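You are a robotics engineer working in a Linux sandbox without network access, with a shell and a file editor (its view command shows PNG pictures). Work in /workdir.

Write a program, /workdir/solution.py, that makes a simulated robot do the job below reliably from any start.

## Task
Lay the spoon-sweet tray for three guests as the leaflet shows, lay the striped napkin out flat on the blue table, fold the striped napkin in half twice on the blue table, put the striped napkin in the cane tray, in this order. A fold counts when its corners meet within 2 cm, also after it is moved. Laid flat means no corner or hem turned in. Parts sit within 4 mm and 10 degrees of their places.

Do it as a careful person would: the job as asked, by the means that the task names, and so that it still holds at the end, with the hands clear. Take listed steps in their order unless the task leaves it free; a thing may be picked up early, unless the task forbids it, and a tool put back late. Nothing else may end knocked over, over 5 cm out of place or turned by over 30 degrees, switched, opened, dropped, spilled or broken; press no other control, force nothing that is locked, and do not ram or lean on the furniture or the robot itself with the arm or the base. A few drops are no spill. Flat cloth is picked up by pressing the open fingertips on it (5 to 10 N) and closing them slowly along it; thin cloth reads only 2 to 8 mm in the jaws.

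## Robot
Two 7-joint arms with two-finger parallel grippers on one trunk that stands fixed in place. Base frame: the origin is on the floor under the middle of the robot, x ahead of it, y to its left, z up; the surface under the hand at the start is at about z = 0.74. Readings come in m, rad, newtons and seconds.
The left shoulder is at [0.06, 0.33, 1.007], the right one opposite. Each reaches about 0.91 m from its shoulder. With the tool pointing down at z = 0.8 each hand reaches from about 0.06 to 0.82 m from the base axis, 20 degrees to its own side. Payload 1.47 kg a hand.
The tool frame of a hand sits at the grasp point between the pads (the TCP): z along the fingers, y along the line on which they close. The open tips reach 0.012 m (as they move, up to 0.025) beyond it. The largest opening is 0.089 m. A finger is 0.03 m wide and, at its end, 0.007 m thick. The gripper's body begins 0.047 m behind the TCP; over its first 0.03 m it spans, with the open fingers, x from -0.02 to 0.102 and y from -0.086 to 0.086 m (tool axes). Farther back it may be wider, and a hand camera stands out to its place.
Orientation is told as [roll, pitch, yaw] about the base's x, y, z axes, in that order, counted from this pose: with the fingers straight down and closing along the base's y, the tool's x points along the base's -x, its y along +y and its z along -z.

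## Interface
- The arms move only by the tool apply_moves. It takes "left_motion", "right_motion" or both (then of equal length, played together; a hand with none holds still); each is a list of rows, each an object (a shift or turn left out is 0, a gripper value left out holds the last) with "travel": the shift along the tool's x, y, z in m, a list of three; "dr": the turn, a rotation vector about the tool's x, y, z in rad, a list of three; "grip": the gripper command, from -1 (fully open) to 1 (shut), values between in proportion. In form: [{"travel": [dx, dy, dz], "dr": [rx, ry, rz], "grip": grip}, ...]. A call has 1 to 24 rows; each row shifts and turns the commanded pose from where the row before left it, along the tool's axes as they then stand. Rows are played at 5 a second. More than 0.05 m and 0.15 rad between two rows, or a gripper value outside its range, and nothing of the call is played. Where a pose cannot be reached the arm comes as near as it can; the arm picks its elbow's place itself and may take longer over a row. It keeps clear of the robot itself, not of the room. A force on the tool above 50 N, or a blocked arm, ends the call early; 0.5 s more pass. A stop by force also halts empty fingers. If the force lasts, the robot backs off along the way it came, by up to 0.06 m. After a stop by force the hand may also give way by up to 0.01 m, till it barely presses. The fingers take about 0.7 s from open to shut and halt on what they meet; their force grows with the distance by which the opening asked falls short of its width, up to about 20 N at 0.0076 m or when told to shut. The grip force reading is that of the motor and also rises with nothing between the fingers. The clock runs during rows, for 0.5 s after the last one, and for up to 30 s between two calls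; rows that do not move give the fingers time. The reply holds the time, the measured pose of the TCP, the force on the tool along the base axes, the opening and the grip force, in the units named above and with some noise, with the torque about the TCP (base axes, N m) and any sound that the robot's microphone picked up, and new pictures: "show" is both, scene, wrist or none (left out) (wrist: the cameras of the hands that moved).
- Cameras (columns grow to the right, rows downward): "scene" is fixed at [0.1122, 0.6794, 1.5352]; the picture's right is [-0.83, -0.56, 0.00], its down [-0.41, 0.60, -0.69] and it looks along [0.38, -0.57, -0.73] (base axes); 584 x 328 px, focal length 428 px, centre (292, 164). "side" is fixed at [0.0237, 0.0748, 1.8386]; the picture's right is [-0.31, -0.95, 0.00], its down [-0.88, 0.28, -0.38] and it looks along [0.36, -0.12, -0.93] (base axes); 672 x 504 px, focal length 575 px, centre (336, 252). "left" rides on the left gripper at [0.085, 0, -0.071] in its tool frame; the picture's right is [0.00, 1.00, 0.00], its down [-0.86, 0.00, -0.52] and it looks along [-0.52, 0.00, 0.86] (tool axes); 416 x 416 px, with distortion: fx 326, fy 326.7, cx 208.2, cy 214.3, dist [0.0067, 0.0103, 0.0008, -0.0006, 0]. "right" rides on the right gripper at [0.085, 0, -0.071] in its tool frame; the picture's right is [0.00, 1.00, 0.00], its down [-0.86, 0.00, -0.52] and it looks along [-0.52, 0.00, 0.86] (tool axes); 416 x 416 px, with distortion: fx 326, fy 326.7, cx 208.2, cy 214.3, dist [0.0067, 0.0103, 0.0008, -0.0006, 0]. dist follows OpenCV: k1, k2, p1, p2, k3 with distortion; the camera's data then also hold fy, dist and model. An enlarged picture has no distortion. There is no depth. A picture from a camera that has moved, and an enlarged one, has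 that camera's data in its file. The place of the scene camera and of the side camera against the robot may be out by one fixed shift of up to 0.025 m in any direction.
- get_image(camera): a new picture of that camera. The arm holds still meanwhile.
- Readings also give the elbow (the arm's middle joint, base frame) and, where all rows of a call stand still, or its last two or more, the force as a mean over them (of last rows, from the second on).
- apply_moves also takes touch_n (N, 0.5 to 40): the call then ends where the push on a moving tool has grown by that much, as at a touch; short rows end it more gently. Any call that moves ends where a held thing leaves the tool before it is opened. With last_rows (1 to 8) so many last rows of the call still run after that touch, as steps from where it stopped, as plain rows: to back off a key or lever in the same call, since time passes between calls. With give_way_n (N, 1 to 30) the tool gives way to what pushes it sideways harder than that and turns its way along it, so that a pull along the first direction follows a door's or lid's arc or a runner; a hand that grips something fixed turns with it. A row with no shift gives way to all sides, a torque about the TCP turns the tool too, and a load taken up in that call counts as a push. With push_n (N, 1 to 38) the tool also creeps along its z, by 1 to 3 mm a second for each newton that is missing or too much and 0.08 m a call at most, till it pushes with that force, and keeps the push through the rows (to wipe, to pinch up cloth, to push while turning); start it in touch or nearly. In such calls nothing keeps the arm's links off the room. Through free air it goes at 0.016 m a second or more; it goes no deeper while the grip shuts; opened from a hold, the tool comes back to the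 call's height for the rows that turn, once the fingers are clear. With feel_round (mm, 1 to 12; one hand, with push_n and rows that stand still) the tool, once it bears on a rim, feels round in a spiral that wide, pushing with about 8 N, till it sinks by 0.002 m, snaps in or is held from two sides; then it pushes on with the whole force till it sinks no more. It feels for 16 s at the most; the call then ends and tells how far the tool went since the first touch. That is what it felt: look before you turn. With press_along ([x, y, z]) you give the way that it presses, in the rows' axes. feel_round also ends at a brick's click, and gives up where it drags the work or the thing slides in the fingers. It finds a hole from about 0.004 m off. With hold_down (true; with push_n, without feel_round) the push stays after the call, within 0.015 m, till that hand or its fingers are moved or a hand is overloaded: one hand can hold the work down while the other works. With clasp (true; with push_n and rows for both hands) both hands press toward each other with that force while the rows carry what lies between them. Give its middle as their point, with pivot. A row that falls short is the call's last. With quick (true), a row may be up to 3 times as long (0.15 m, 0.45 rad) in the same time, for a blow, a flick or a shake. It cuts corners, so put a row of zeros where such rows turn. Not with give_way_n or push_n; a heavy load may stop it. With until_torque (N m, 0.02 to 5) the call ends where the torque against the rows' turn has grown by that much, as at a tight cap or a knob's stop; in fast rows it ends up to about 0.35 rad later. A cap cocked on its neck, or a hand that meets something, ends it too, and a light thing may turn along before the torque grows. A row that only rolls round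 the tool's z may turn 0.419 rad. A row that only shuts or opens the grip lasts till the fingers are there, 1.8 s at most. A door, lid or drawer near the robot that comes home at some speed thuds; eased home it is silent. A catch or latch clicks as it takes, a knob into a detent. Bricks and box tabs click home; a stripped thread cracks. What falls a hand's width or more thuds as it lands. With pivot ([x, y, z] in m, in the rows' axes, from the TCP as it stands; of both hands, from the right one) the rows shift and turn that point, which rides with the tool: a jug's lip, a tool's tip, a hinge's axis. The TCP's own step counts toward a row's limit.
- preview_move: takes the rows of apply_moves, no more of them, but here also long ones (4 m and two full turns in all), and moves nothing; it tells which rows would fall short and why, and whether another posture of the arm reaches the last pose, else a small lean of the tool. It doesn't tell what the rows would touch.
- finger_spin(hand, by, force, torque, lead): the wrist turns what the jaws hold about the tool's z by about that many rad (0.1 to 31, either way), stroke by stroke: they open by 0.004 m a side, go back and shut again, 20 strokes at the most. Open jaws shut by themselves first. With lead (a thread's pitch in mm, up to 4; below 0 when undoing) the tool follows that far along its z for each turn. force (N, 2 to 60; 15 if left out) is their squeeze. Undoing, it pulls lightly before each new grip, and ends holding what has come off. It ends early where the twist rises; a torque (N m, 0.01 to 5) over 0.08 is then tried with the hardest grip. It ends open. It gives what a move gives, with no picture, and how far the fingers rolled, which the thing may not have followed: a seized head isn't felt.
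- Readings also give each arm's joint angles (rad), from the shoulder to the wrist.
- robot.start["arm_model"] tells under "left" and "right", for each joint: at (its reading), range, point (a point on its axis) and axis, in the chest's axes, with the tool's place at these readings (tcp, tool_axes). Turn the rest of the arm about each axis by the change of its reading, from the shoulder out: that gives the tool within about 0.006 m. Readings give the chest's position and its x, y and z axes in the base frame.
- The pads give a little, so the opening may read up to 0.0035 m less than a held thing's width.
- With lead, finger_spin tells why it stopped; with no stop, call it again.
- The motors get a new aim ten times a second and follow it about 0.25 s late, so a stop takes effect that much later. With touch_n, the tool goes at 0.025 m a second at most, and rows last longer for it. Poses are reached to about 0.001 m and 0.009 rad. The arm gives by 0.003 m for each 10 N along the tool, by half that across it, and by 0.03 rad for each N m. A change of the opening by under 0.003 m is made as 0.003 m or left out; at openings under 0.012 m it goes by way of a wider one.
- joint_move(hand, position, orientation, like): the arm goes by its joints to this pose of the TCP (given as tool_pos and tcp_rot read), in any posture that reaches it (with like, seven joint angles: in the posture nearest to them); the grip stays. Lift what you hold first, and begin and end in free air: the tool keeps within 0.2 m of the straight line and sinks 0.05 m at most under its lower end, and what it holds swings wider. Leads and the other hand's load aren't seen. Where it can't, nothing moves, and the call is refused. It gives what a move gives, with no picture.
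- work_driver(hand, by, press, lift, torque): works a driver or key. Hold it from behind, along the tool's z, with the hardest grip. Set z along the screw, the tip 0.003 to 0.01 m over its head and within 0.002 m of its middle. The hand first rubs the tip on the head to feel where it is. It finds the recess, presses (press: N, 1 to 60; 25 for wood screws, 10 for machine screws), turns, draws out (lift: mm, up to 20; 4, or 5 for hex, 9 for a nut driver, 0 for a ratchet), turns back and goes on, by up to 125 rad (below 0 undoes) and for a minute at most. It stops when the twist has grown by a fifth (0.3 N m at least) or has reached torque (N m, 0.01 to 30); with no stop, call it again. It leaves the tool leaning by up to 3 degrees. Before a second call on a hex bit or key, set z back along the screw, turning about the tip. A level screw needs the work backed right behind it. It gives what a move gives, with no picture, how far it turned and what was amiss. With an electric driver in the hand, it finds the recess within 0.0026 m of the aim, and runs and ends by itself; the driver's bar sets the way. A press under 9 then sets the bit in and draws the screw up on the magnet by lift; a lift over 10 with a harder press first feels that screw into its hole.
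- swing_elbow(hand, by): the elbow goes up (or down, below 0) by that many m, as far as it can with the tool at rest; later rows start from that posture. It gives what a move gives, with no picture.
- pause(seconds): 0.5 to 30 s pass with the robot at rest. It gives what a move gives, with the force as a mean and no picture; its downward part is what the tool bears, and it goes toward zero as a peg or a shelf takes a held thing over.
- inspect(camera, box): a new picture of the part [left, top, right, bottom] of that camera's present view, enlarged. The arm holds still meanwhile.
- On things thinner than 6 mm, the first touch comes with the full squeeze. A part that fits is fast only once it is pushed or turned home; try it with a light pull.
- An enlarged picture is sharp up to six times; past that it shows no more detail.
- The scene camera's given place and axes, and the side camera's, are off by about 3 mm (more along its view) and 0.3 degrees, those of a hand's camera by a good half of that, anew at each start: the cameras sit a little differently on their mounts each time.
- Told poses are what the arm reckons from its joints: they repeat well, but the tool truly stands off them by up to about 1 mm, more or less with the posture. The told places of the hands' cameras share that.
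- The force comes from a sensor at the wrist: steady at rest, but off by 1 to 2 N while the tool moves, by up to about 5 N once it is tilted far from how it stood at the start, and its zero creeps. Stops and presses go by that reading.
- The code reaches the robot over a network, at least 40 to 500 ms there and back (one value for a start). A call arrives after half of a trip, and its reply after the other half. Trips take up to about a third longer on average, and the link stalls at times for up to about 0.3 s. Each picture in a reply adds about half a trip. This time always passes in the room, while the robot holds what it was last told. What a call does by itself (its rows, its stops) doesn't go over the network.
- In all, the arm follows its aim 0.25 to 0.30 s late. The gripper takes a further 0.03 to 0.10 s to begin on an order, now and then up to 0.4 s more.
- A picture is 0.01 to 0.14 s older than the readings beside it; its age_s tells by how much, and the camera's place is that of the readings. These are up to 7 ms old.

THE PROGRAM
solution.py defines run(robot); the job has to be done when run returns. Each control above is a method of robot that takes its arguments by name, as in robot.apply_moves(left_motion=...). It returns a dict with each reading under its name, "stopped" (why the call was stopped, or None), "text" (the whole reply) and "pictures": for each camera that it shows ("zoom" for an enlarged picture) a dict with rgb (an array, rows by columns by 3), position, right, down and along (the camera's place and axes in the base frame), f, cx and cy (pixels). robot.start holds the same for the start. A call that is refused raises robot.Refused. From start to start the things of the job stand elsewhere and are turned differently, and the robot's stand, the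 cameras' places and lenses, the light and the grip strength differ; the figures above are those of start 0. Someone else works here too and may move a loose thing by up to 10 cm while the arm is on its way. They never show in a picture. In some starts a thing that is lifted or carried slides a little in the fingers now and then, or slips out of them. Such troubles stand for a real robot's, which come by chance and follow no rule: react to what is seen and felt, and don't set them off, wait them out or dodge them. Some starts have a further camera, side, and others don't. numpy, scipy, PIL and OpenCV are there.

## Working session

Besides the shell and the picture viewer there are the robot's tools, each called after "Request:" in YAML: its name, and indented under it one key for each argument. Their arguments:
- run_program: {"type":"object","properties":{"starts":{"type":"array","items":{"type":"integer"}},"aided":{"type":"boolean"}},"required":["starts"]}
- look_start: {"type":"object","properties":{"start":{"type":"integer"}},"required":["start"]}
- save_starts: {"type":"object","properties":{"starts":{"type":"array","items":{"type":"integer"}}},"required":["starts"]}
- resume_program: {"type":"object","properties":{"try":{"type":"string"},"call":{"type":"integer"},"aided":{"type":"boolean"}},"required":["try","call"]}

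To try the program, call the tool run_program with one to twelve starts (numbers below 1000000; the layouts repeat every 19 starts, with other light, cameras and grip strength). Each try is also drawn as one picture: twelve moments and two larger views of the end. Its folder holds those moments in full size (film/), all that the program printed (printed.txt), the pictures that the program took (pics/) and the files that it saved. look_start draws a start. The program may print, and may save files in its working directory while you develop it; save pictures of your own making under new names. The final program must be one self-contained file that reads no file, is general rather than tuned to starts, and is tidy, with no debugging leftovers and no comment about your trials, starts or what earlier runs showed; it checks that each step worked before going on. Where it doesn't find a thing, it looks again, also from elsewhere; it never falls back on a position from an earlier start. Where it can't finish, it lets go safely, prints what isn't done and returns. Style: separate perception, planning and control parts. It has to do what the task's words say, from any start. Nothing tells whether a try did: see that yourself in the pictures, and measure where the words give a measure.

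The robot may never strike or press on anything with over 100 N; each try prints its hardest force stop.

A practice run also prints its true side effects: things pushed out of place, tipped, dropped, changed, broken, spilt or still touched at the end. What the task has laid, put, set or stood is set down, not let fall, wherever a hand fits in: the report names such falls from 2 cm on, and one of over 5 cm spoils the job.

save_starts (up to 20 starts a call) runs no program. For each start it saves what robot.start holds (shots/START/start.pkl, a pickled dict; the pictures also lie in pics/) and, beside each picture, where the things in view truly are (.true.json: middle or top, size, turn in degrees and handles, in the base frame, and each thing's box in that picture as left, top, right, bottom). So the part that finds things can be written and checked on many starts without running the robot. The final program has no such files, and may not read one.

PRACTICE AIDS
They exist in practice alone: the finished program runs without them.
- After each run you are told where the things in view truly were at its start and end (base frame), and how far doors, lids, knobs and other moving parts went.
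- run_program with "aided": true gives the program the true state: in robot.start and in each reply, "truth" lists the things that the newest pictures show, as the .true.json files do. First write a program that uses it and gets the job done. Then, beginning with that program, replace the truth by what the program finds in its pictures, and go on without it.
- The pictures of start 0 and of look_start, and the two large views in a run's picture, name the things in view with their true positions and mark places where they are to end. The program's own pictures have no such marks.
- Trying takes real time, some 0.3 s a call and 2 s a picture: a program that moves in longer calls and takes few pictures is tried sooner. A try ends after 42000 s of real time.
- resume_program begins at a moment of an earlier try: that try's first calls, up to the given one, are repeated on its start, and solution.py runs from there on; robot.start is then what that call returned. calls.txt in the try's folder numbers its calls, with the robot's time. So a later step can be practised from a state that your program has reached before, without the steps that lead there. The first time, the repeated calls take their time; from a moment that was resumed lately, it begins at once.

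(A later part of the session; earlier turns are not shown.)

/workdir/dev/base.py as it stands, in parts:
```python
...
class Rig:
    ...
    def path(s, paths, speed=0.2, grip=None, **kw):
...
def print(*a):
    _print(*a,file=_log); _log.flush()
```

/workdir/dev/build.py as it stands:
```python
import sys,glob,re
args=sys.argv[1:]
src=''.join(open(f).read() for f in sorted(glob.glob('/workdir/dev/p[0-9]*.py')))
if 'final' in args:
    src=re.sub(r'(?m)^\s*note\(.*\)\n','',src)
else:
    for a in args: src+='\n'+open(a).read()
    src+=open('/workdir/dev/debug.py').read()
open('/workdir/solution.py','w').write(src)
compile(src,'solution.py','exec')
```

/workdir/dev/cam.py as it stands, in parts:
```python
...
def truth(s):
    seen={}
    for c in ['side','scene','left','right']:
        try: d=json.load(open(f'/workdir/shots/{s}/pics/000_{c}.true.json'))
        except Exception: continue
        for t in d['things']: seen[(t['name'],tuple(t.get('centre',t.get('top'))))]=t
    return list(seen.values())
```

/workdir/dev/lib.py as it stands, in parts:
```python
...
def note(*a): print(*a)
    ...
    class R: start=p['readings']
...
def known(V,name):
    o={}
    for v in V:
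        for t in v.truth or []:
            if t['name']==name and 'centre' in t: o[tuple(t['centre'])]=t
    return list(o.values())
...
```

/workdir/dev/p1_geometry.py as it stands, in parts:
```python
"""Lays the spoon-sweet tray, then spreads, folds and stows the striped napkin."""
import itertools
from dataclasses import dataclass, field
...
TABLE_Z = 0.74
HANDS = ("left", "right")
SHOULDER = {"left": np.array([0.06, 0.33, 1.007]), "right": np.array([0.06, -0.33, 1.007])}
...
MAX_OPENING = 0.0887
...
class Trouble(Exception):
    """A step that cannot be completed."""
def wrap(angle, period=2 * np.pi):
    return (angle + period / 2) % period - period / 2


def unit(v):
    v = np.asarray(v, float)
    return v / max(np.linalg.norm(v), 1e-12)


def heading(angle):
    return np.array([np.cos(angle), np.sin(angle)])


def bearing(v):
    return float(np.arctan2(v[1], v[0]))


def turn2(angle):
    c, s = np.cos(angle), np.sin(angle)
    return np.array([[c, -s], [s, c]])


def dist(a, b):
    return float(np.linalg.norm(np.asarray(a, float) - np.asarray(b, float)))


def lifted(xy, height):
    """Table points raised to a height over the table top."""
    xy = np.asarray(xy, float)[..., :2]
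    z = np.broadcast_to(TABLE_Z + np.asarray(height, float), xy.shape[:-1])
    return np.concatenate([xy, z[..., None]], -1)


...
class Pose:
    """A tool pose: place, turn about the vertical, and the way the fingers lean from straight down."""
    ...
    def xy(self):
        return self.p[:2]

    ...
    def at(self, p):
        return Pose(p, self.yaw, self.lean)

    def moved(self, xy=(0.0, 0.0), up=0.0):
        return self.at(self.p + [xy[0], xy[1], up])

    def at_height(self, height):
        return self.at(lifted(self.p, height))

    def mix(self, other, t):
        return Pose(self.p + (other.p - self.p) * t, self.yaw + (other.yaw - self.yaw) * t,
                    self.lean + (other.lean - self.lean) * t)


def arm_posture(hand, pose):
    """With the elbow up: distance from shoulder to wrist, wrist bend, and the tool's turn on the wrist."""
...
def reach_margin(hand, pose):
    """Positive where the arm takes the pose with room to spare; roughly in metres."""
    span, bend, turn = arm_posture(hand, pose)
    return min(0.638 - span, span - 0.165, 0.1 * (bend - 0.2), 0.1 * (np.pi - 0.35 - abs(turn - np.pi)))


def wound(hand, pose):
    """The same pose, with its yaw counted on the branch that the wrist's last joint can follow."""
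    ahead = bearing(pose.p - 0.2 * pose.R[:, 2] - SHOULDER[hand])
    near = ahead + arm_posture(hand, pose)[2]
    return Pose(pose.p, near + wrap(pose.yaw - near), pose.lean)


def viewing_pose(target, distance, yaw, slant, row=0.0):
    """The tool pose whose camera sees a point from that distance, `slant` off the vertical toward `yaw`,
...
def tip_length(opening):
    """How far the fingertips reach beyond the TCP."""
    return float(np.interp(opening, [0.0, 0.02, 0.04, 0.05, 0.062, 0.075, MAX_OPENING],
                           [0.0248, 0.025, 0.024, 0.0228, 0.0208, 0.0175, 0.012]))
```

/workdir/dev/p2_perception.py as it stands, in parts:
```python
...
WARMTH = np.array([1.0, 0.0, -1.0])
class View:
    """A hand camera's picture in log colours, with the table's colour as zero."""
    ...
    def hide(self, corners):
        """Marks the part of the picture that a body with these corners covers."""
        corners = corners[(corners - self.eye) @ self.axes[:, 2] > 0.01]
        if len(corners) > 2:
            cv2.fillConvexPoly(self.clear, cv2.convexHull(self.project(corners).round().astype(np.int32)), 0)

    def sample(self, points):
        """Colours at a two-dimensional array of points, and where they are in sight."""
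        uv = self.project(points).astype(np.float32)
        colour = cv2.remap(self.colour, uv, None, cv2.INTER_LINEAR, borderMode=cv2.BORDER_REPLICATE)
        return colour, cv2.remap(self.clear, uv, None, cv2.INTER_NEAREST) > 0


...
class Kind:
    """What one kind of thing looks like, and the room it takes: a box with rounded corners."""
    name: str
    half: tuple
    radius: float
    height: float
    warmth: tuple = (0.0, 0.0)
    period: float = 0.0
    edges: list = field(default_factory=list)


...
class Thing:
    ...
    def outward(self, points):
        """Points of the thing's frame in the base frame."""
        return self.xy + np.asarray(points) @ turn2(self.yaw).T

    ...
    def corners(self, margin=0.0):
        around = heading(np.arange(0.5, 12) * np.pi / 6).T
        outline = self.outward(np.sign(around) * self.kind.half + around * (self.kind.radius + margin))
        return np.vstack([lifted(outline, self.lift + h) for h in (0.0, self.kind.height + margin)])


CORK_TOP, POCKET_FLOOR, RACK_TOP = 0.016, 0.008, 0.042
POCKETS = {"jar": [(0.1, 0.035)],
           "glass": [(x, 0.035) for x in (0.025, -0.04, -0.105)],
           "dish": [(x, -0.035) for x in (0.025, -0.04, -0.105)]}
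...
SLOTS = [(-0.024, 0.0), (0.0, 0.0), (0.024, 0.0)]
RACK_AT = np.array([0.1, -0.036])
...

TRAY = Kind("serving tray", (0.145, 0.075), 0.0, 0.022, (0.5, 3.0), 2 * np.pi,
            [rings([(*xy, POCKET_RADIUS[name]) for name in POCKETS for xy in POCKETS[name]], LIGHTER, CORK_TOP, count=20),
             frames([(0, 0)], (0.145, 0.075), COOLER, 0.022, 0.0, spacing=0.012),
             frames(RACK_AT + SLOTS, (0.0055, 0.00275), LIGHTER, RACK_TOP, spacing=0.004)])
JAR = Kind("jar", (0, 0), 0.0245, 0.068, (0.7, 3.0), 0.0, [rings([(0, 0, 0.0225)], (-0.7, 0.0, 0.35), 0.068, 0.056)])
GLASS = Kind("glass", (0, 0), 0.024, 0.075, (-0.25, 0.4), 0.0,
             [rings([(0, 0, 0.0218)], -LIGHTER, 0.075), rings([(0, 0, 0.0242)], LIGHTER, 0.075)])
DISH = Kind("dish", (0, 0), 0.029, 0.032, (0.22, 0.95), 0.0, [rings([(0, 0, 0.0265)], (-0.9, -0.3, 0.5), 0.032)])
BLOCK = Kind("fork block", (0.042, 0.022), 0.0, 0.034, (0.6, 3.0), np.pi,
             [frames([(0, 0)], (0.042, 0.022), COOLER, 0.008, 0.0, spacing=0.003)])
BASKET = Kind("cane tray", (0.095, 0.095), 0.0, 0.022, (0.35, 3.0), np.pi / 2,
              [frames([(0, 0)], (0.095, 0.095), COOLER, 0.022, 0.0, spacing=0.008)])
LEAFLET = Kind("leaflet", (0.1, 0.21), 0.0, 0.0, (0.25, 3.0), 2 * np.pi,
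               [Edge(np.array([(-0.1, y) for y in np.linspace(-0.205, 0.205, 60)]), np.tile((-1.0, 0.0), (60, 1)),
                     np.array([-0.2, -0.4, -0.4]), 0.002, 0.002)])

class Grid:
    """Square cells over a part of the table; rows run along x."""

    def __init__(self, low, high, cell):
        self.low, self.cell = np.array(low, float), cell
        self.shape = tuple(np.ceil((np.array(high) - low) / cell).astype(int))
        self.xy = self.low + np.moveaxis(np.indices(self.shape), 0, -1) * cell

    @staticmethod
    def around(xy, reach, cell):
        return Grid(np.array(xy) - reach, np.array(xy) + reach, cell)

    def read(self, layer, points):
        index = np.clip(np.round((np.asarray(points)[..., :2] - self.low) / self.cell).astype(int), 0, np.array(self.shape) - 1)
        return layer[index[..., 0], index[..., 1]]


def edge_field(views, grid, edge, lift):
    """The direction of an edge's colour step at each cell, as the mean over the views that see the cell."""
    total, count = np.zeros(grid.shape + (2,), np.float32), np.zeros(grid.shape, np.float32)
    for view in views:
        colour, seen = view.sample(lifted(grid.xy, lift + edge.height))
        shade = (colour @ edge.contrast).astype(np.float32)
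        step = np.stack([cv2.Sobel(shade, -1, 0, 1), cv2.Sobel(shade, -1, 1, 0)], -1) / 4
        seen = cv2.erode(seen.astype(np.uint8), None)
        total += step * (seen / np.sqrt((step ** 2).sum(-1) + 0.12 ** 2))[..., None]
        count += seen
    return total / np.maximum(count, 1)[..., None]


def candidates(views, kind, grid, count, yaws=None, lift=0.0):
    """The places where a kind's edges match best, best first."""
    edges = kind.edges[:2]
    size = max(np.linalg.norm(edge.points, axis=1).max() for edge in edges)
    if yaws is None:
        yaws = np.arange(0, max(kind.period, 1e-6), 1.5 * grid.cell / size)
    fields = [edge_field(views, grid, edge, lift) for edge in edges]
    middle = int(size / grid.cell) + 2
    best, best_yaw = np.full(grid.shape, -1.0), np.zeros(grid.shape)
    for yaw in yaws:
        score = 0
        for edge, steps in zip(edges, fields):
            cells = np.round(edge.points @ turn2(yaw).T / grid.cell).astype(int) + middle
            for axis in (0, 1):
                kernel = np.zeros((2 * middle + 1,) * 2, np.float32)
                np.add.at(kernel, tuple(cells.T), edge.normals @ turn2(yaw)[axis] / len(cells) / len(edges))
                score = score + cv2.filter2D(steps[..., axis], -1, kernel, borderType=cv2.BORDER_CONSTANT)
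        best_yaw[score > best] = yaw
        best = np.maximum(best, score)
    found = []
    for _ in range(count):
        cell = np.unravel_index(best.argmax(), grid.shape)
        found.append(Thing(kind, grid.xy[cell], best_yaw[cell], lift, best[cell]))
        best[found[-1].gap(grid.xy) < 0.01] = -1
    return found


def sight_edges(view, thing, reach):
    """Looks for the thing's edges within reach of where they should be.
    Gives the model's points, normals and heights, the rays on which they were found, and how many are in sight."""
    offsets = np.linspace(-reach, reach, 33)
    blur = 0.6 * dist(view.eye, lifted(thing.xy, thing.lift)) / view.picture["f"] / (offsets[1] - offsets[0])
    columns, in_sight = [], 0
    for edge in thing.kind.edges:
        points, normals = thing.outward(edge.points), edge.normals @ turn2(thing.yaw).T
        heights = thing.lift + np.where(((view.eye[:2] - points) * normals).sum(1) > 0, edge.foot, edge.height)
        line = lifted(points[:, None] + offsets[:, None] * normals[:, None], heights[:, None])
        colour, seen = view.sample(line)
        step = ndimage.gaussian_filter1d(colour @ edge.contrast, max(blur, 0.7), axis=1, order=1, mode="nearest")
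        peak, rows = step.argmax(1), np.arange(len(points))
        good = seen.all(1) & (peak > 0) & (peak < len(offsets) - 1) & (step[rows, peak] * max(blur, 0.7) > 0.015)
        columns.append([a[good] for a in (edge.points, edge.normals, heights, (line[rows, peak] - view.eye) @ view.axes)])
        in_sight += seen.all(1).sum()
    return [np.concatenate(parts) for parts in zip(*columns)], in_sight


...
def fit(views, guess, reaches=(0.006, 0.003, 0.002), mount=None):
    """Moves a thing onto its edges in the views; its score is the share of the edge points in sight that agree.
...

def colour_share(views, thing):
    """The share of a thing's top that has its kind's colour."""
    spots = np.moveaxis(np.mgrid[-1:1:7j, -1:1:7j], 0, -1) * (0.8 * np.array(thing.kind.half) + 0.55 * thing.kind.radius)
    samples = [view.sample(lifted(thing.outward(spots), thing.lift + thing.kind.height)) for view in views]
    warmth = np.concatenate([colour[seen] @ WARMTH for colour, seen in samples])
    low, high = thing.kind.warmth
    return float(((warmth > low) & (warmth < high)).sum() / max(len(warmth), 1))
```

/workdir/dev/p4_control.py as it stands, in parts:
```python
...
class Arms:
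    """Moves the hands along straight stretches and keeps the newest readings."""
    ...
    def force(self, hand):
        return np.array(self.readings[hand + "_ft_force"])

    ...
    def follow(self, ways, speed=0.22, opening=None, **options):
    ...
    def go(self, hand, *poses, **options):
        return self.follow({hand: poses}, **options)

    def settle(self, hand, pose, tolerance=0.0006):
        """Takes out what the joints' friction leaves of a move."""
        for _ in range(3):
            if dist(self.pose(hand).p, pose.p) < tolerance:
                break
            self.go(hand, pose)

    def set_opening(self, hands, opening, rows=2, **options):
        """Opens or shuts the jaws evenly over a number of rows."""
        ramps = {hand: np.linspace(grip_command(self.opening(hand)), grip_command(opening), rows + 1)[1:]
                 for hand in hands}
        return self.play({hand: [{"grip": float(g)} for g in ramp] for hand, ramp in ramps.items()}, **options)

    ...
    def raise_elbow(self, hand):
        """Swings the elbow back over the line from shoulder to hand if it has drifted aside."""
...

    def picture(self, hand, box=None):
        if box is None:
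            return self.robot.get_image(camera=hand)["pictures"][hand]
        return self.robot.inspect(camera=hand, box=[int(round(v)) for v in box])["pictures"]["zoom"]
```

```bash
cd /workdir; python3 - <<'E'
s=open('/workdir/dev/p2_perception.py').read()
s=s[:s.index('\n\ndef colour_share')]
a=s.index('def candidates('); b=s.index('def sight_edges(')
s=s[:a]+'''def colour_field(views, grid, height, test):
    """At each cell, the share of the views seeing it in which its colour passes a test."""
    total, count = np.zeros(grid.shape, np.float32), np.zeros(grid.shape, np.float32)
    for view in views:
        colour, seen = view.sample(lifted(grid.xy, height))
        total += seen & test(colour)
        count += seen
    return total / np.maximum(count, 1)


def gather(layer, offsets, weights, cell):
    """At each cell, the weighted mean of a layer at these offsets from it."""
    cells = np.round(offsets / cell).astype(int)
    middle = np.abs(cells).max()
    kernel = np.zeros((2 * middle + 1,) * 2, np.float32)
    np.add.at(kernel, tuple(cells.T + middle), weights / len(cells))
    return cv2.filter2D(layer, -1, kernel, borderType=cv2.BORDER_CONSTANT)


def find(views, kind, grid, count=1, yaws=None, taken=()):
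    """The places, best first, where a kind's edges and colour match and none of the `taken` things stands."""
    edges = kind.edges[:2]
    if yaws is None:
        yaws = np.arange(0, max(kind.period, 1e-6), 1.5 * grid.cell / (np.hypot(*kind.half) + kind.radius))
    fields = [edge_field(views, grid, edge) for edge in edges]
    top = colour_field(views, grid, kind.height, lambda c: (c @ WARMTH > kind.warmth[0]) & (c @ WARMTH < kind.warmth[1]))
    spots = np.mgrid[-1:1:7j, -1:1:7j].reshape(2, -1).T * (0.7 * np.array(kind.half) + 0.55 * kind.radius)
    best, best_yaw = np.zeros(grid.shape), np.zeros(grid.shape)
    for yaw in yaws:
        turn = turn2(yaw)
        score = sum(gather(steps[..., axis], edge.points @ turn.T, edge.normals @ turn[axis], grid.cell)
                    for edge, steps in zip(edges, fields) for axis in (0, 1)) / len(edges)
        score *= gather(top, spots @ turn.T, 1.0, grid.cell)
        best_yaw[score > best] = yaw
        best = np.maximum(best, score)
    found = []
    while len(found) < count:
        for thing in (*taken, *found[-1:]):
            best[thing.gap(grid.xy) < 0.7 * (min(kind.half) + kind.radius)] = 0
        cell = np.unravel_index(best.argmax(), grid.shape)
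        if best[cell] < kind.least_match:
            break
        found.append(fit(views, Thing(kind, grid.xy[cell], best_yaw[cell])))
        found[-1].match = best[cell]
    return found


'''+s[b:]
s=s.replace("def edge_field(views, grid, edge, lift):","def edge_field(views, grid, edge):").replace("lifted(grid.xy, lift + edge.height)","lifted(grid.xy, edge.height)")
s=s.replace('''    period: float = 0.0
    edges''','''    least_match: float = 0.5
    period: float = 0.0
    edges''')
s=s.replace("(0.5, 3.0), 2 * np.pi,","(0.5, 3.0), 0.3, 2 * np.pi,").replace("(0.7, 3.0), 0.0, [","(0.7, 3.0), 0.5, 0.0, [").replace("(-0.25, 0.4), 0.0,","(-0.25, 0.4), 0.27, 0.0,").replace("(0.22, 0.95), 0.0, [","(0.22, 0.95), 0.55, 0.0, [").replace("(0.6, 3.0), np.pi,","(0.6, 3.0), 0.45, np.pi,").replace("(0.35, 3.0), np.pi / 2,","(0.35, 3.0), 0.5, np.pi / 2,").replace("(0.25, 3.0), 2 * np.pi,","(0.25, 3.0), 0.5, 2 * np.pi,")
s=s.replace('''    def sample(self, points):''','''    def without(self, things):
        """The same view with all that these things cover hidden."""
        view = copy.copy(self)
        view.clear = self.clear.copy()
        for thing in things:
            view.hide(thing.corners(0.002))
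        return view

    def sees(self, points):
        """The share of these points that is in sight."""
        return self.sample(np.reshape(points, (1, -1, 3)))[1].mean()

    def sample(self, points):''')
s=s.replace('''

class Grid:''','''RACK = Kind("rack", (0.036, 0.0105), 0.0, RACK_TOP)
FORK = Kind("fork", (0.0, 0.004), 0.0055, 0.104)
FORK_FOOT_IN_BLOCK, FORK_FOOT_IN_RACK = 0.008, 0.016
PART_COUNTS = ((JAR, 1), (DISH, 3), (GLASS, 3))


class Grid:''')
s+='''

def is_table(colour):
    return (np.abs(colour @ WARMTH) < 0.22) & (np.abs(colour @ [-0.5, 1.0, -0.5]) < 0.12)


class Scene:
    """What is known about the things on the table."""
    AREA = (0.12, -0.74), (1.0, 0.82)

    def __init__(self):
        self.tray = self.block = self.basket = self.leaflet = None
        self.loose, self.seated = [], []
        self.forks_in_block, self.forks_in_rack = list(SLOTS), []

    def seat(self, kind, place):
        return Thing(kind, self.tray.outward(place), self.tray.yaw, POCKET_FLOOR)

    def block_fork(self, slot):
        return Thing(FORK, self.block.outward(slot), self.block.yaw, FORK_FOOT_IN_BLOCK)

    def rack_fork(self, slot):
        return Thing(FORK, self.tray.outward(RACK_AT + slot), self.tray.yaw, FORK_FOOT_IN_RACK)

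    def standing(self):
        """The things that stand on the table itself."""
        return [thing for thing in (self.tray, self.basket, self.leaflet, self.block, *self.loose) if thing]

    def upright(self):
        """The parts that can hide something of the tray or the fork block."""
        return (self.loose + [self.seat(*seat) for seat in self.seated]
                + [self.block_fork(slot) for slot in self.forks_in_block if self.block]
                + [self.rack_fork(slot) for slot in self.forks_in_rack])

    def solids(self):
        """All that a hand has to keep clear of."""
        solids = self.upright() + [thing for thing in (self.tray, self.block, self.basket) if thing]
        if self.tray:
            solids.append(Thing(RACK, self.tray.outward(RACK_AT), self.tray.yaw))
        if self.leaflet:
            solids += [Thing(Kind("leaflet", (0.1 - 0.015 * step, 0.215), 0.0, 0.046 * (step + 1)),
                             self.leaflet.outward((0.015 * step, 0)), self.leaflet.yaw) for step in range(6)]
        return solids

    def survey(self, views):
        """Finds all things anew in views from high up. Tells whether nothing is missing."""
        def best(kind, cell, count=1, yaws=None):
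            return find(views, kind, Grid(*self.AREA, cell), count, yaws, self.standing())

        known, self.loose = (self.tray, self.basket, self.leaflet, self.block), []
        self.tray = self.block = self.basket = self.leaflet = None
        near = None if known[0] is None else known[0].yaw + np.arange(-1, 1, 0.03)
        self.tray = (best(TRAY, 0.003, yaws=near) or known[:1])[0]
        self.basket = (best(BASKET, 0.003) or known[1:2])[0]
        self.leaflet = (best(LEAFLET, 0.004, yaws=np.arange(-0.8, 0.8, 0.025)) or known[2:3])[0]
        near = None if known[3] is None else known[3].yaw + np.arange(-1.5, 1.5, 0.06)
        self.block = (best(BLOCK, 0.002, yaws=near) or known[3:])[0]
        for kind, count in PART_COUNTS:
            self.loose += best(kind, 0.0015, count - sum(seat[0] is kind for seat in self.seated))
        return all((self.tray, self.basket, self.block)) and len(self.loose) + len(self.seated) == 7

    def refresh(self, view, thing, held=()):
        """Brings a thing up to date from a close view, also if it was moved. Tells whether it was found."""
        views = [view.without([other for other in (*self.upright(), *held) if other is not thing])]
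        found = fit(views, thing, (0.009, 0.004, 0.002))
        if found.score < 0.7:
            yaws = thing.yaw + np.arange(-0.8, 0.8, 0.03) if thing.kind.period else None
            grid = Grid.around(thing.xy, 0.15 + np.hypot(*thing.kind.half), 0.003 if thing.kind.half[0] > 0.05 else 0.0015)
            others = [other for other in self.standing() if other is not thing]
            found = max([found, *find(views, thing.kind, grid, 1, yaws, others)], key=lambda t: t.score)
        note('   refresh', thing.kind.name, found.xy, found.xy - thing.xy, found.yaw - thing.yaw, found.score)
        if found.score >= 0.6:
            thing.xy, thing.yaw = found.xy, found.yaw
        return found.score >= 0.6
'''
open('/workdir/dev/p2_perception.py','w').write(s)
s=open('/workdir/dev/p1_geometry.py').read()
s=s.replace("import itertools","import copy\nimport itertools")
open('/workdir/dev/p1_geometry.py','w').write(s)
E
cat > dev/p3_planning.py <<'E'


# ======================================================================================
# Planning
# ======================================================================================

PARKED = {"left": Pose([0.25, 0.62, 1.10], 4.1), "right": Pose([0.25, -0.62, 1.10], 2.2)}
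SURVEY_SPOTS = {"left": [(0.38, 0.32), (0.38, 0.08), (0.62, 0.08), (0.62, 0.32), (0.62, 0.55), (0.38, 0.55)],
                "right": [(0.38, -0.45), (0.62, -0.45), (0.62, -0.18), (0.38, -0.18)]}
TILTS = (0.0, -0.2, -0.4, -0.55, 0.2, 0.4)


@dataclass
class Grip:
    """How a kind is held: its width, the room left on each side before and after, and how high the fingertips are."""
    width: float
    room_before: float
    room_after: float
    tips_at: float

    def opening(self, room):
        return self.width + 2 * room


GRIPS = {"jar": Grip(0.049, 0.008, 0.004, 0.032), "glass": Grip(0.0475, 0.008, 0.004, 0.047),
         "dish": Grip(0.058, 0.007, 0.003, 0.018), "fork": Grip(0.0105, 0.01, 0.007, 0.072)}


def hand_points(opening):
    """Points on the outside of fingers, gripper, camera and wrist, in the tool's frame."""
    tip = tip_length(opening)
    points = [(x, side * min(opening / 2 + out, 0.086), tip - back) for side in (-1, 1) for x in (-0.015, 0, 0.015)
              for out, back in ((0, 0), (0.007, 0), (0.013, 0.01), (0.013, 0.025), (0.014, 0.04),
                                (0.022, 0.052), (0.034, 0.064), (0.048, 0.078))]
    points += [(x, y, -0.047) for x in (-0.022, 0, 0.022) for y in np.linspace(-0.05, 0.05, 5)]
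    points += [(x, y, z) for x, z in ((-0.046, -0.07), (0.068, -0.06), (0.09, -0.052), (0.103, -0.075))
               for y in (-0.018, 0, 0.018)]
    points += [(*(0.055 * heading(angle)), z) for angle in np.arange(8) * np.pi / 4 for z in (-0.11, -0.17, -0.24)]
    return np.array(points)


def clearance(poses, body, solids):
    """For each pose, the least distance from points that ride with the tool to the solids."""
    points = np.array([pose.p + body @ pose.R.T for pose in poses])
    least = np.full(len(poses), 1.0)
    for solid in solids:
        gap, over = solid.gap(points), points[..., 2] - TABLE_Z - solid.lift - solid.kind.height
        apart = np.hypot(np.maximum(gap, 0), np.maximum(over, 0)) + np.minimum(np.maximum(gap, over), 0)
        least = np.minimum(least, apart.min(1))
    return least


def apart_from(solids, thing):
    return [solid for solid in solids if solid.kind is not thing.kind or dist(solid.xy, thing.xy) > 0.005]


def grasp_pose(thing, yaw, tilt):
    grip = GRIPS[thing.kind.name]
    rise = (tip_length(grip.width) if abs(tilt) < 0.3 or grip.tips_at < 0.02 else 0.018) * np.cos(tilt)
    rise += 0.015 * abs(np.sin(tilt)) * (grip.tips_at < 0.02)
    return Pose(lifted(thing.xy, thing.lift + grip.tips_at + rise), yaw, heading(yaw) * tilt)


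def best_grasp(hand, thing, tilt, room, solids):
    """The cheapest way to have the open jaws around a thing, and its cost."""
    yaws = thing.yaw + np.arange(0, 2 * np.pi, np.pi if thing.kind is FORK else np.pi / 36)
    poses = [grasp_pose(thing, yaw, tilt) for yaw in yaws]
    reach = np.array([min(reach_margin(hand, pose), reach_margin(hand, pose.moved(up=0.11))) for pose in poses])
    clear = clearance(poses, hand_points(GRIPS[thing.kind.name].opening(room)), apart_from(solids, thing))
    twist = np.array([abs(arm_posture(hand, pose)[2] - np.pi) for pose in poses])
    cost = (300 * np.maximum(0.015 - clear, 0) + 50 * (clear < 0.001) + 40 * np.maximum(0.03 - reach, 0)
            + 1000 * (reach < 0) + 0.1 * twist + 2 * abs(tilt))
    return poses[cost.argmin()], cost.min()


@dataclass
class Transfer:
    hand: str
    tilt: float
    pick: Pose
    place: Pose
    cost: float


def plan_transfer(part, goal, solids, hands=HANDS):
    """Chooses the hand, its tilt, and how it stands at a part and at the part's goal."""
    grip, plans = GRIPS[part.kind.name], []
    for tilt in TILTS:
        for hand in hands:
            pick, pick_cost = best_grasp(hand, part, tilt, grip.room_before, solids)
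            place, place_cost = best_grasp(hand, goal, tilt, grip.room_after, apart_from(solids, part))
            plans.append(Transfer(hand, tilt, pick, place, pick_cost + place_cost + 0.3 * (hand == "right")))
    return min(plans, key=lambda plan: plan.cost)


def plan_route(hand, start, goal, body, solids, margin=0.02):
    """Poses that lead up, across and down, no higher than the things in between ask for."""
    goal = wound(hand, goal)
    count = int(max(dist(start.xy, goal.xy) / 0.02, abs(goal.yaw - start.yaw) / 0.2)) + 2
    line = [start.mix(goal, t) for t in np.linspace(0, 1, count)]
    nearest = min(0.26, *(dist(pose.xy, SHOULDER[hand][:2]) for pose in (start, goal)))
    for i, pose in enumerate(line):
        out = pose.xy - SHOULDER[hand][:2]
        line[i] = pose.moved(unit(out) * max(nearest - np.linalg.norm(out), 0))
    height = min(start.height, goal.height)
    while height < 0.36 and clearance([pose.at_height(height) for pose in line], body, solids).min() < margin:
        height += 0.01
    first, last = max(start.height, height), max(goal.height, height)
    across = [line[i].at_height(first + (last - first) * i / (count - 1)) for i in (*range(0, count - 1, 6), count - 1)]
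    return across + [goal]


def survey_pose(hand, spot, slant):
    return viewing_pose(lifted(spot, 0), 0.47, bearing(spot - SHOULDER[hand][:2]) + np.pi, slant, 0.08)


def calibration_poses(hand, tray, solids):
    """Upright poses over the tray, at two heights and turned both ways."""
    out = tray.xy - SHOULDER[hand][:2]
    for radius in np.arange(min(np.linalg.norm(out), 0.68), 0.3, -0.01):
        spot = SHOULDER[hand][:2] + unit(out) * radius
        poses = [Pose(lifted(spot, height), bearing(out) + turn * np.pi)
                 for turn, height in ((0.5, 0.27), (0.5, 0.15), (1.0, 0.15), (1.5, 0.15), (1.5, 0.27))]
        if (min(reach_margin(hand, pose) for pose in poses) > 0.01
                and clearance(poses, hand_points(MAX_OPENING), solids).min() > 0.015):
            break
    return poses
E
cat > dev/t2.py <<'E'
import sys,time; sys.path.insert(0,'dev')
from lib import *
import cam
def scene_of(s):
    T=cam.truth(s); S=Scene()
    def g(n): return [t for t in T if t['name']==n and 'centre' in t]
    mk=lambda k,t: Thing(k,np.array(t['centre'][:2]),np.radians(t['yaw']))
    S.tray=mk(TRAY,g('serving tray')[0]); S.block=mk(BLOCK,g('fork block')[0]) if g('fork block') else None
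    if g('leaflet'): S.leaflet=mk(LEAFLET,g('leaflet')[0]); S.leaflet.yaw+=np.pi/2
    for k,n in ((JAR,'fig sweet jar'),(GLASS,'guest glass'),(DISH,'sweet dish')): S.loose+=[mk(k,t) for t in g(n)]
    return S
if __name__=='__main__':
  for s in range(19):
    S=scene_of(s); line=f'{s:2d} '
    for k in (JAR,GLASS,DISH):
        for place in POCKETS[k.name]:
            P=[(plan_transfer(p,S.seat(k,place),S.solids()),p) for p in S.loose if p.kind is k]
            if not P: line+=' ---- '; continue
            pl,p=min(P,key=lambda a:a[0].cost); line+=' %s%s%s:%.1f'%(k.name[0],pl.hand[0].upper(),'' if pl.tilt==0 else pl.tilt,pl.cost)
            S.loose.remove(p); S.seated.append((k,place))
    if S.block:
      for a in SLOTS:
        pl=plan_transfer(S.block_fork(a),S.rack_fork(a),S.solids()); line+=' f%s%s:%.1f'%(pl.hand[0].upper(),'' if pl.tilt==0 else pl.tilt,pl.cost)
        S.forks_in_block.remove(a); S.forks_in_rack.append(a)
    print(line,flush=True)
E
export OMP_NUM_THREADS=1; time python3 dev/t2.py
```

```text
 0  jL:0.0 gL:0.0 gL:0.1 gL:0.1 dL:3.0 dR:3.3 dL:3.3 fL0.2:1.7 fL0.4:1.8 fL0.4:1.8
 1  jL:0.0 gL:0.1 gL:0.1 gL:0.1 dL:3.0 dL:3.1 dL-0.2:3.9 fL0.2:1.7 fL0.4:1.8 fL0.4:1.8
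 2  jL:0.0 gL:0.0 gL:0.1 gL:0.1 dL:3.0 dL:3.0 dL:3.3 fL0.2:1.7 fL0.4:1.8 fL0.4:1.8
 3  jL:0.0 gL:0.0 gL:0.0 gL:0.0 dL:3.0 dL:3.3 dL:3.3 fL0.2:1.6 fL0.4:1.7 fL0.4:1.7
 4  jL-0.2:1.0 gL:0.2 gL:0.1 gL-0.2:0.9 dL:3.0 dL:3.0 dL:3.0 fL0.2:1.7 fL0.4:1.8 fL0.4:1.8
 5  jL:0.0 gL:0.0 gL:0.1 gL:0.1 dL:3.2 dR:3.3 dL:3.3 fL0.2:1.6 fL0.4:1.8 fL0.4:1.8
 6  jL:0.0 gL:0.0 gL:0.1 gL:0.0 dL:3.0 dL:3.0 dL:3.2 fL0.2:1.7 fL0.4:1.7 fL0.4:1.7
 7  jL:0.0 gL:0.0 gL:0.0 gL:0.7 dL:3.0 dL:3.1 dL:3.2 fL0.2:1.6 fL0.4:1.7 fL0.4:1.7
 8  jL:0.6 gL:0.1 gL:0.1 gL:0.1 dL:3.0 dL:3.0 dL:3.2 fL0.2:1.8 fL0.4:1.8 fL0.4:1.8
 9  jL:0.0 gL:0.0 gL:0.1 gL:0.0 dL:3.0 dL:3.2 dL:3.3 fL0.2:1.7 fL0.4:1.8 fL0.4:1.8
10  jL:0.0 gL:0.0 gL:0.1 gL:0.0 dL:3.0 dR:3.3 dL:3.8 fL0.2:1.7 fL0.4:1.7 fL0.4:1.7
11  jL:0.0 gL:0.0 gL:0.0 gL:0.0 dL:3.0 dR:3.3 dR:3.3 fL0.2:1.7 fL0.4:1.7 fL0.4:1.7
12  jL:0.0 gL:0.1 gL:0.1 gL:0.1 dL:3.0 dL:3.1 dL:3.3 fL0.2:1.7 fL0.4:1.8 fL0.4:1.8
13  jL:0.0 gL:0.0 gL:0.1 gL:0.3 dL:3.0 dL:3.2 dL:3.2 fL0.2:1.6 fL0.4:1.9 fL0.4:1.9
14  jL:0.0 gL:0.0 gL:0.1 gL:0.1 dL:3.0 dL0.2:4.0 dL0.2:4.8 fL0.2:1.6 fL0.4:1.8 fL0.4:1.8
15  jL-0.2:1.5 gL-0.2:1.0 gL:0.7 gL-0.4:1.7 dL:3.0 dL:3.0 dL:3.2 fL0.2:1.8 fL0.4:1.8 fL0.4:1.8
16  jL:0.0 gL:0.1 gL:0.1 gL:0.1 dL:3.2 dL:3.2 dL:3.3 fL0.2:1.6 fL0.4:1.7 fL0.4:1.8
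17  jL:0.0 gL:0.0 gL:0.1 gL:0.1 dL:3.1 dR:3.4 dL0.2:4.2 fL0.2:1.7 fL0.4:1.8 fL0.4:1.8
18  jL-0.2:0.9 gL:0.1 gL:0.1 gL:0.1 dL:3.0 dL:3.0 dL:3.2 fL0.2:1.8 fL0.4:1.8 fL0.4:1.8
real	2m50.211s
user	2m49.018s
sys	0m1.147s
```

```bash
cd /workdir; python3 - <<'E'
s=open('/workdir/dev/p3_planning.py').read()
s=s.replace('''    least = np.full(len(poses), 1.0)
    for solid in solids:
''','''    least = np.full(len(poses), 1.0)
    for solid in solids:
        if solid.gap(np.array([pose.xy for pose in poses])).min() > 0.2:
            continue
''')
s=s.replace('''def apart_from(solids, thing):
    return [solid for solid in solids if solid.kind is not thing.kind or dist(solid.xy, thing.xy) > 0.005]
''','''def apart_from(solids, thing):
    """The solids without the thing itself, what it stands on, and the forks in its row."""
    return [solid for solid in solids if solid.gap(thing.xy) > (0.05 if solid.kind is thing.kind is FORK else 0)]
''')
s=s.replace('''    for tilt in TILTS:
        for hand in hands:
''','''    for tilt in TILTS:
        if plans and min(plan.cost for plan in plans) < 2 * abs(tilt):
            continue
        for hand in hands:
''')
open('/workdir/dev/p3_planning.py','w').write(s)
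s=open('/workdir/dev/p4_control.py').read()
a=s.index('    def settle('); b=s.index('    def set_opening')
s=s[:a]+'''    def settle(self, hand, pose, point=(0.0, 0.0, 0.0), tolerance=0.0004):
        """Takes out what the joints' friction leaves of a move, judged at a point that rides with the tool."""
        for _ in range(4):
            now = self.pose(hand)
            off = pose.p + pose.R @ point - now.p - now.R @ point
            if np.linalg.norm(off * [1, 1, 0.3]) < tolerance:
                break
            self.go(hand, now.at(now.p + off))

'''+s[b:]
s=s.replace('''    def picture(self, hand, box=None):
        if box is None:
            return self.robot.get_image(camera=hand)["pictures"][hand]
        return self.robot.inspect(camera=hand, box=[int(round(v)) for v in box])["pictures"]["zoom"]
''','''    def picture(self, hand):
        return self.robot.get_image(camera=hand)["pictures"][hand]


class Setback(Exception):
    """An attempt that failed in a way that another one may mend."""


class Bench:
    """The arms, their cameras and the scene: looking, and getting about."""

    def __init__(self, robot):
        self.arms, self.scene = Arms(robot), Scene()
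        self.mounts = {hand: np.zeros(6) for hand in HANDS}
        self.calibrated = set()

    def look(self, hand):
        return View(self.arms.picture(hand), hand, self.arms.pose(hand), self.arms.opening(hand), self.mounts[hand])

    def travel(self, hand, goal, opening=None, load=np.zeros((0, 3)), solids=None):
        """Takes a hand, with the points of its load, over whatever stands in between."""
        start = self.arms.pose(hand)
        body = np.vstack([hand_points(self.arms.opening(hand) if opening is None else opening), load])
        route = plan_route(hand, start, goal, body, self.scene.solids() if solids is None else solids)
        if opening is not None and route[0].height > start.height + 0.005:
            self.arms.go(hand, route[0])
        outcome = self.arms.go(hand, *route, opening=opening)
        if outcome == "short":
            self.arms.raise_elbow(hand)
            outcome = self.arms.go(hand, *route[-2:])
        return outcome

    def park(self, hand):
        if dist(self.arms.pose(hand).p, PARKED[hand].p) > 0.02:
            self.travel(hand, PARKED[hand])

    def take_turn(self, hand):
        """Clears the table for one hand."""
        self.park(HANDS[hand == "left"])

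    def survey(self):
        """Looks the whole table over with both hands, from other places again while something is missing."""
        arms, views = self.arms, []
        arms.follow({hand: [arms.pose(hand).at_height(0.36)] for hand in HANDS})
        arms.follow({hand: [survey_pose(hand, SURVEY_SPOTS[hand][0], 0.1)] for hand in HANDS}, opening=MAX_OPENING)
        for shift, slant in ((0.0, 0.1), (0.06, -0.1)):
            for hand in HANDS:
                arms.raise_elbow(hand)
                for spot in SURVEY_SPOTS[hand]:
                    arms.go(hand, survey_pose(hand, np.add(spot, shift), slant))
                    views.append(self.look(hand))
                arms.go(hand, PARKED[hand])
            if self.scene.survey(views[-10:]):
                break
        note('survey', [(t.kind.name, t.xy, round(t.yaw, 2), round(getattr(t, 'match', 0), 2)) for t in self.scene.standing()])
        return views

    def calibrate(self, hand):
        """Finds how a hand's camera truly sits, from views of the tray with the tool turned on the spot."""
        if hand in self.calibrated:
            return
        views = []
        for pose in calibration_poses(hand, self.scene.tray, self.scene.solids()):
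            self.travel(hand, pose, MAX_OPENING)
            view, before = self.look(hand), self.scene.tray.xy
            if self.scene.refresh(view, self.scene.tray):
                views = (views if dist(before, self.scene.tray.xy) < 0.009 else []) + [view.without(self.scene.upright())]
        if len(views) >= 3:
            tray = fit(views, self.scene.tray, (0.008, 0.004, 0.002, 0.002), self.mounts[hand])
            self.scene.tray.xy, self.scene.tray.yaw = tray.xy, tray.yaw
            self.calibrated.add(hand)
            note('mount', hand, self.mounts[hand] * 1000, tray.score)
''')
open('/workdir/dev/p4_control.py','w').write(s)
E
cat > dev/p5_tray.py <<'E'


HOVER = 0.095


class TrayLayer:
    """Sets the jar, the glasses, the dishes and the forks into the serving tray."""

    def __init__(self, bench):
        self.bench, self.arms, self.scene = bench, bench.arms, bench.scene

    def lay(self):
        for kind in (JAR, GLASS, DISH):
            for place in POCKETS[kind.name]:
                self.persist(f"a {kind.name} is not in its pocket", self.seat_part, kind, place)
        for slot in SLOTS:
            self.persist("a fork is not in the rack", self.stand_fork, slot)

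    def persist(self, complaint, step, *arguments):
        for _ in range(6):
            try:
                return step(*arguments)
            except Setback as setback:
                note('SETBACK', setback)
                complaint = f"{complaint.partition(':')[0]}: {setback}"
        raise Trouble(complaint)

    def seat_part(self, kind, place):
        scene = self.scene
        parts = [part for part in scene.loose if part.kind is kind]
        if not parts:
            self.bench.survey()
            raise Setback("it is not to be seen")
        part = min(parts, key=lambda part: (part.lift == 0, dist(part.xy, scene.tray.xy)))
        plan = self.pick(part, lambda: part, lambda: scene.seat(kind, place))
        scene.loose.remove(part)
        self.put(plan, part, lambda: scene.seat(kind, place))
        scene.seated.append((kind, place))
        view = self.bench.look(plan.hand)
        scene.refresh(view, scene.tray)
        seat = scene.seat(kind, place)
        found = fit([view], seat, (0.009, 0.004, 0.002))
        note('SEATED', kind.name, (found.xy - seat.xy) * 1000, found.score)

    def stand_fork(self, slot):
        scene = self.scene
        source = scene.forks_in_block[0]
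        plan = self.pick(scene.block, lambda: scene.block_fork(source), lambda: scene.rack_fork(slot))
        part = scene.block_fork(source)
        scene.forks_in_block.remove(source)
        self.put(plan, part, lambda: scene.rack_fork(slot))
        scene.forks_in_rack.append(slot)
        view = self.bench.look(plan.hand)

    def pick(self, mark, part, goal):
        """Grips a part, whose place follows from the `mark`; `part` and `goal` tell where they are now."""
        bench, arms, scene = self.bench, self.arms, self.scene
        grip = GRIPS[part().kind.name]
        for _ in range(4):
            plan = plan_transfer(part(), goal(), scene.solids())
            note('PLAN', part().kind.name, plan)
            hand, planned = plan.hand, [thing.xy for thing in scene.standing()]
            bench.take_turn(hand)
            bench.calibrate(hand)
            bench.travel(hand, plan.pick.moved(up=HOVER), grip.opening(grip.room_before))
            view = bench.look(hand)
            if not scene.refresh(view, mark):
                bench.survey()
                raise Setback("it is not where it was")
            for thing in scene.loose:
                if thing is not mark and dist(thing.xy, mark.xy) < 0.15 and view.sees(thing.corners()) > 0.8:
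                    scene.refresh(view, thing)
            if max(dist(xy, thing.xy) for xy, thing in zip(planned, scene.standing())) < 0.012:
                break
        yaw = plan.pick.yaw + (wrap(part().yaw - plan.pick.yaw, np.pi) if part().kind is FORK else 0)
        plan.pick = grasp_pose(part(), yaw, plan.tilt)
        above = plan.pick.moved(up=part().kind.height - grip.tips_at + 0.006)
        arms.go(hand, above)
        arms.settle(hand, above, tolerance=0.001)
        if arms.go(hand, plan.pick, touch_n=8) != "done":
            arms.go(hand, plan.pick.moved(up=HOVER))
            raise Setback("the fingers met something")
        arms.settle(hand, plan.pick)
        arms.set_opening([hand], max(grip.width - 0.009, 0), rows=5)
        if abs(arms.opening(hand) - grip.width + 0.0015) > 0.004:
            arms.set_opening([hand], grip.opening(grip.room_after))
            arms.go(hand, plan.pick.moved(up=HOVER))
            raise Setback("the jaws missed it")
        plan.pick = arms.pose(hand)
        return plan

    def put(self, plan, part, goal):
        """Carries a part to its goal, lowers it in by touch and lets go."""
        bench, arms, scene = self.bench, self.arms, self.scene
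        hand, grip = plan.hand, GRIPS[part.kind.name]
        foot = (lifted(part.xy, part.lift) - plan.pick.p) @ plan.pick.R * [1, 0, 1]
        load = (part.corners() - plan.pick.p) @ plan.pick.R
        rim = RACK_TOP if part.kind is FORK else CORK_TOP

        def over(height):
            yaw = plan.place.yaw + (wrap(goal().yaw - plan.place.yaw, np.pi) if part.kind is FORK else 0)
            pose = Pose([0, 0, 0], yaw, heading(yaw) * plan.tilt)
            return pose.at(lifted(goal().xy, height) - pose.R @ foot)

        def foot_at():
            pose = arms.pose(hand)
            return pose.p + pose.R @ foot - [0, 0, TABLE_Z]

        arms.go(hand, plan.pick.moved(up=0.045), speed=0.08)
        for _ in range(3):
            before = goal().xy
            bench.travel(hand, over(rim + 0.04), load=load)
            view = bench.look(hand)
            held = Thing(part.kind, foot_at()[:2], goal().yaw, foot_at()[2])
            if not scene.refresh(view, scene.tray, [held]):
                note('TRAY NOT SEEN')
            if part.kind is not FORK:
                found = fit([view], held, (0.009, 0.004, 0.002))
                note('IN HAND', (found.xy - held.xy) @ view.tool.R[:2, :2] * 1000, found.score)
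            if dist(before, goal().xy) < 0.012:
                break
        arms.go(hand, over(rim + 0.004), speed=0.1)
        arms.settle(hand, over(rim + 0.004), foot)
        arms.go(hand, arms.pose(hand).moved(up=goal().lift - rim - 0.012), speed=0.008, touch_n=3)
        note('DOWN', part.kind.name, foot_at()[2], (foot_at()[:2] - goal().xy) * 1000, arms.force(hand))
        arms.set_opening([hand], grip.opening(grip.room_after), rows=4)
        arms.go(hand, arms.pose(hand).moved(up=0.04), speed=0.08)
        arms.go(hand, arms.pose(hand).moved(up=HOVER - 0.04))
E
cat > dev/p9_run.py <<'E'


def run(robot):
    bench = Bench(robot)
    bench.survey()
    TrayLayer(bench).lay()
E
python3 dev/build.py
```

```text
(no output)
```

Request:
run_program:
  starts: [114,115,122]
  aided: true

```text
start 114: the program crashed; ended at 354 s after 197 calls; force stops 0; side effects: none; picture: runs/012_start114/film.png
truly, at the start (base frame, m): serving tray middle [0.536, 0.117, 0.761], turned -98.0 degrees; guest glass middle [0.41, 0.405, 0.778], turned 129.0 degrees; sweet dish middle [0.271, 0.227, 0.756], turned 111.0 degrees; sweet fork middle [0.344, 0.09, 0.8], turned -78.0 degrees; guest glass middle [0.54, 0.428, 0.778], turned 31.0 degrees; sweet dish middle [0.361, 0.3, 0.756], turned -75.0 degrees; sweet fork middle [0.349, 0.066, 0.8], turned -78.0 degrees; guest glass middle [0.496, 0.326, 0.778], turned 56.0 degrees; sweet dish middle [0.449, -0.097, 0.756], turned -111.0 degrees; sweet fork middle [0.359, 0.044, 0.8], turned -78.0 degrees; fig sweet jar middle [0.374, 0.199, 0.774], turned 131.0 degrees; striped napkin middle [0.468, -0.205, 0.755], its own corners [[0.357, -0.154, 0.741], [0.399, -0.19, 0.741], [0.548, -0.212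, 0.741], [0.526, -0.111, 0.742]], 32% lying open; blue table top [0.605, -0.05, 0.74], turned 90.0 degrees; cane tray top [0.466, -0.45, 0.745], turned 128.0 degrees; fork block middle [0.352, 0.067, 0.757], turned -78.0 degrees; cane tray middle [0.466, -0.45, 0.751], turned -52.0 degrees
truly, at the end (base frame, m): serving tray middle [0.536, 0.117, 0.761], turned -98.0 degrees; guest glass middle [0.41, 0.405, 0.778], turned 129.0 degrees; sweet dish middle [0.271, 0.227, 0.756], turned 111.0 degrees; sweet fork middle [0.344, 0.09, 0.8], turned -78.0 degrees; guest glass middle [0.54, 0.428, 0.778], turned 31.0 degrees; sweet dish middle [0.361, 0.3, 0.756], turned -75.0 degrees; sweet fork middle [0.349, 0.066, 0.8], turned -78.0 degrees; guest glass middle [0.496, 0.326, 0.778], turned 56.0 degrees; sweet dish middle [0.449, -0.097, 0.756], turned -111.0 degrees; sweet fork middle [0.359, 0.044, 0.8], turned -78.0 degrees; fig sweet jar middle [0.374, 0.199, 0.774], turned 131.0 degrees; striped napkin middle [0.468, -0.205, 0.755], its own corners [[0.357, -0.154, 0.741], [0.399, -0.19, 0.741], [0.548, -0.212, 0.741], [0.526, -0.111, 0.742]], 32% lying open; blue table top [0.605, -0.05, 0.74], turned 90.0 degrees; cane tray top [0.466, -0.45, 0.745], turned 128.0 degrees; cane tray middle [0.466, -0.45, 0.751], turned -52.0 degrees
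Traceback (most recent call last):
  File "solution.py", line 997, in run
    return _run(Spy(robot))
  File "solution.py", line 961, in run
    TrayLayer(bench).lay()
    ~~~~~~~~~~~~~~~~~~~~^^
  File "solution.py", line 842, in lay
    self.persist(f"a {kind.name} is not in its pocket", self.seat_part, kind, place)
    ~~~~~~~~~~~~^^^^^^^^^^^^^^^^^^^^^^^^^^^^^^^^^^^^^^^^^^^^^^^^^^^^^^^^^^^^^^^^^^^^
  File "solution.py", line 853, in persist
    raise Trouble(complaint)
<run_path>.Trouble: a jar is not in its pocket: it is not where it was

start 115: the program ran to its end; ended at 644 s after 333 calls; force stops 0; side effects: none; picture: runs/012_start115/film.png
truly, at the start (base frame, m): serving tray middle [0.639, 0.168, 0.761], turned -98.0 degrees; guest glass middle [0.553, 0.379, 0.778], turned 1.0 degrees; sweet dish middle [0.465, 0.143, 0.756], turned -66.0 degrees; sweet fork middle [0.371, 0.148, 0.8], turned -94.0 degrees; guest glass middle [0.655, 0.409, 0.778], turned 173.0 degrees; sweet dish middle [0.732, 0.514, 0.756], turned -83.0 degrees; sweet fork middle [0.369, 0.124, 0.8], turned -94.0 degrees; guest glass middle [0.408, 0.442, 0.778], turned 123.0 degrees; sweet dish middle [0.44, 0.342, 0.756], turned 71.0 degrees; sweet fork middle [0.373, 0.099, 0.8], turned -94.0 degrees; fig sweet jar middle [0.42, -0.049, 0.774], turned -66.0 degrees; striped napkin middle [0.553, -0.135, 0.755], its own corners [[0.462, -0.07, 0.741], [0.481, -0.1, 0.741], [0.651, -0.175, 0.741], [0.624, -0.059, 0.741]], 31% lying open; blue table top [0.705, 0.05, 0.74], turned 90.0 degrees; cane tray top [0.606, -0.383, 0.745], turned 85.0 degrees; fork block middle [0.372, 0.123, 0.757], turned -94.0 degrees; cane tray middle [0.606, -0.383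, 0.751], turned -95.0 degrees
truly, at the end (base frame, m): serving tray middle [0.639, 0.168, 0.761], turned -98.0 degrees; guest glass middle [0.672, 0.138, 0.786], turned -58.0 degrees; sweet dish middle [0.602, 0.146, 0.764], turned -5.0 degrees; sweet fork middle [0.584, 0.051, 0.808], turned -99.0 degrees; guest glass middle [0.682, 0.201, 0.786], turned 106.0 degrees; sweet dish middle [0.622, 0.276, 0.764], turned -56.0 degrees; sweet fork middle [0.591, 0.074, 0.808], turned -99.0 degrees; guest glass middle [0.69, 0.266, 0.786], turned 177.0 degrees; sweet dish middle [0.613, 0.213, 0.764], turned -66.0 degrees; sweet fork middle [0.594, 0.098, 0.808], turned -99.0 degrees; fig sweet jar middle [0.659, 0.063, 0.782], turned -44.0 degrees; striped napkin middle [0.553, -0.135, 0.755], its own corners [[0.462, -0.07, 0.741], [0.481, -0.1, 0.741], [0.651, -0.175, 0.741], [0.624, -0.059, 0.741]], 31% lying open; blue table top [0.705, 0.05, 0.74], turned 90.0 degrees; cane tray top [0.606, -0.383, 0.745], turned 85.0 degrees; fork block middle [0.372, 0.123, 0.757], turned -94.0 degrees; leaflet middle [0.885, 0.155, 0.873], turned -84.0 degrees

start 122: the program ran to its end; ended at 467 s after 284 calls; force stops 0; side effects: none; picture: runs/012_start122/film.png
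truly, at the start (base frame, m): serving tray middle [0.651, 0.208, 0.761], turned 82.0 degrees; guest glass middle [0.498, 0.275, 0.778], turned -64.0 degrees; sweet dish middle [0.383, 0.398, 0.756], turned -40.0 degrees; sweet fork middle [0.391, 0.26, 0.8], turned -105.0 degrees; guest glass middle [0.53, 0.426, 0.778], turned 120.0 degrees; sweet dish middle [0.522, 0.55, 0.756], turned -108.0 degrees; sweet fork middle [0.385, 0.236, 0.8], turned -105.0 degrees; guest glass middle [0.625, 0.441, 0.778], turned -11.0 degrees; sweet dish middle [0.485, 0.098, 0.756], turned -71.0 degrees; sweet fork middle [0.384, 0.212, 0.8], turned -105.0 degrees; fig sweet jar middle [0.729, 0.46, 0.774], turned -23.0 degrees; striped napkin middle [0.568, -0.094, 0.754], its own corners [[0.496, 0.002, 0.741], [0.505, -0.051, 0.741], [0.653, -0.157, 0.741], [0.675, -0.054, 0.741]], 32% lying open; blue table top [0.705, 0.1, 0.74], turned 90.0 degrees; cane tray top [0.46, -0.329, 0.745], turned 80.0 degrees; fork block middle [0.388, 0.236, 0.757], turned -105.0 degrees; cane tray middle [0.46, -0.329, 0.751], turned -100.0 degrees
truly, at the end (base frame, m): serving tray middle [0.651, 0.208, 0.761], turned 82.0 degrees; guest glass middle [0.615, 0.242, 0.79], turned -106.0 degrees; sweet dish middle [0.68, 0.162, 0.764], turned -108.0 degrees; sweet fork middle [0.706, 0.326, 0.808], turned -98.0 degrees; guest glass middle [0.602, 0.108, 0.786], turned 41.0 degrees; sweet dish middle [0.67, 0.098, 0.764], turned 169.0 degrees; sweet fork middle [0.701, 0.3, 0.808], turned 82.0 degrees; guest glass middle [0.611, 0.173, 0.786], turned -88.0 degrees; sweet dish middle [0.689, 0.227, 0.764], turned -5.0 degrees; sweet fork middle [0.698, 0.278, 0.808], turned 81.0 degrees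; fig sweet jar middle [0.63, 0.31, 0.782], turned -36.0 degrees; striped napkin middle [0.568, -0.094, 0.754], its own corners [[0.496, 0.002, 0.741], [0.505, -0.051, 0.741], [0.653, -0.157, 0.741], [0.675, -0.054, 0.741]], 32% lying open; blue table top [0.705, 0.1, 0.74], turned 90.0 degrees; cane tray top [0.46, -0.329, 0.745], turned 80.0 degrees; leaflet middle [0.868, 0.197, 0.873], turned -90.0 degrees; fork block middle [0.388, 0.236, 0.757], turned -105.0 degrees
```

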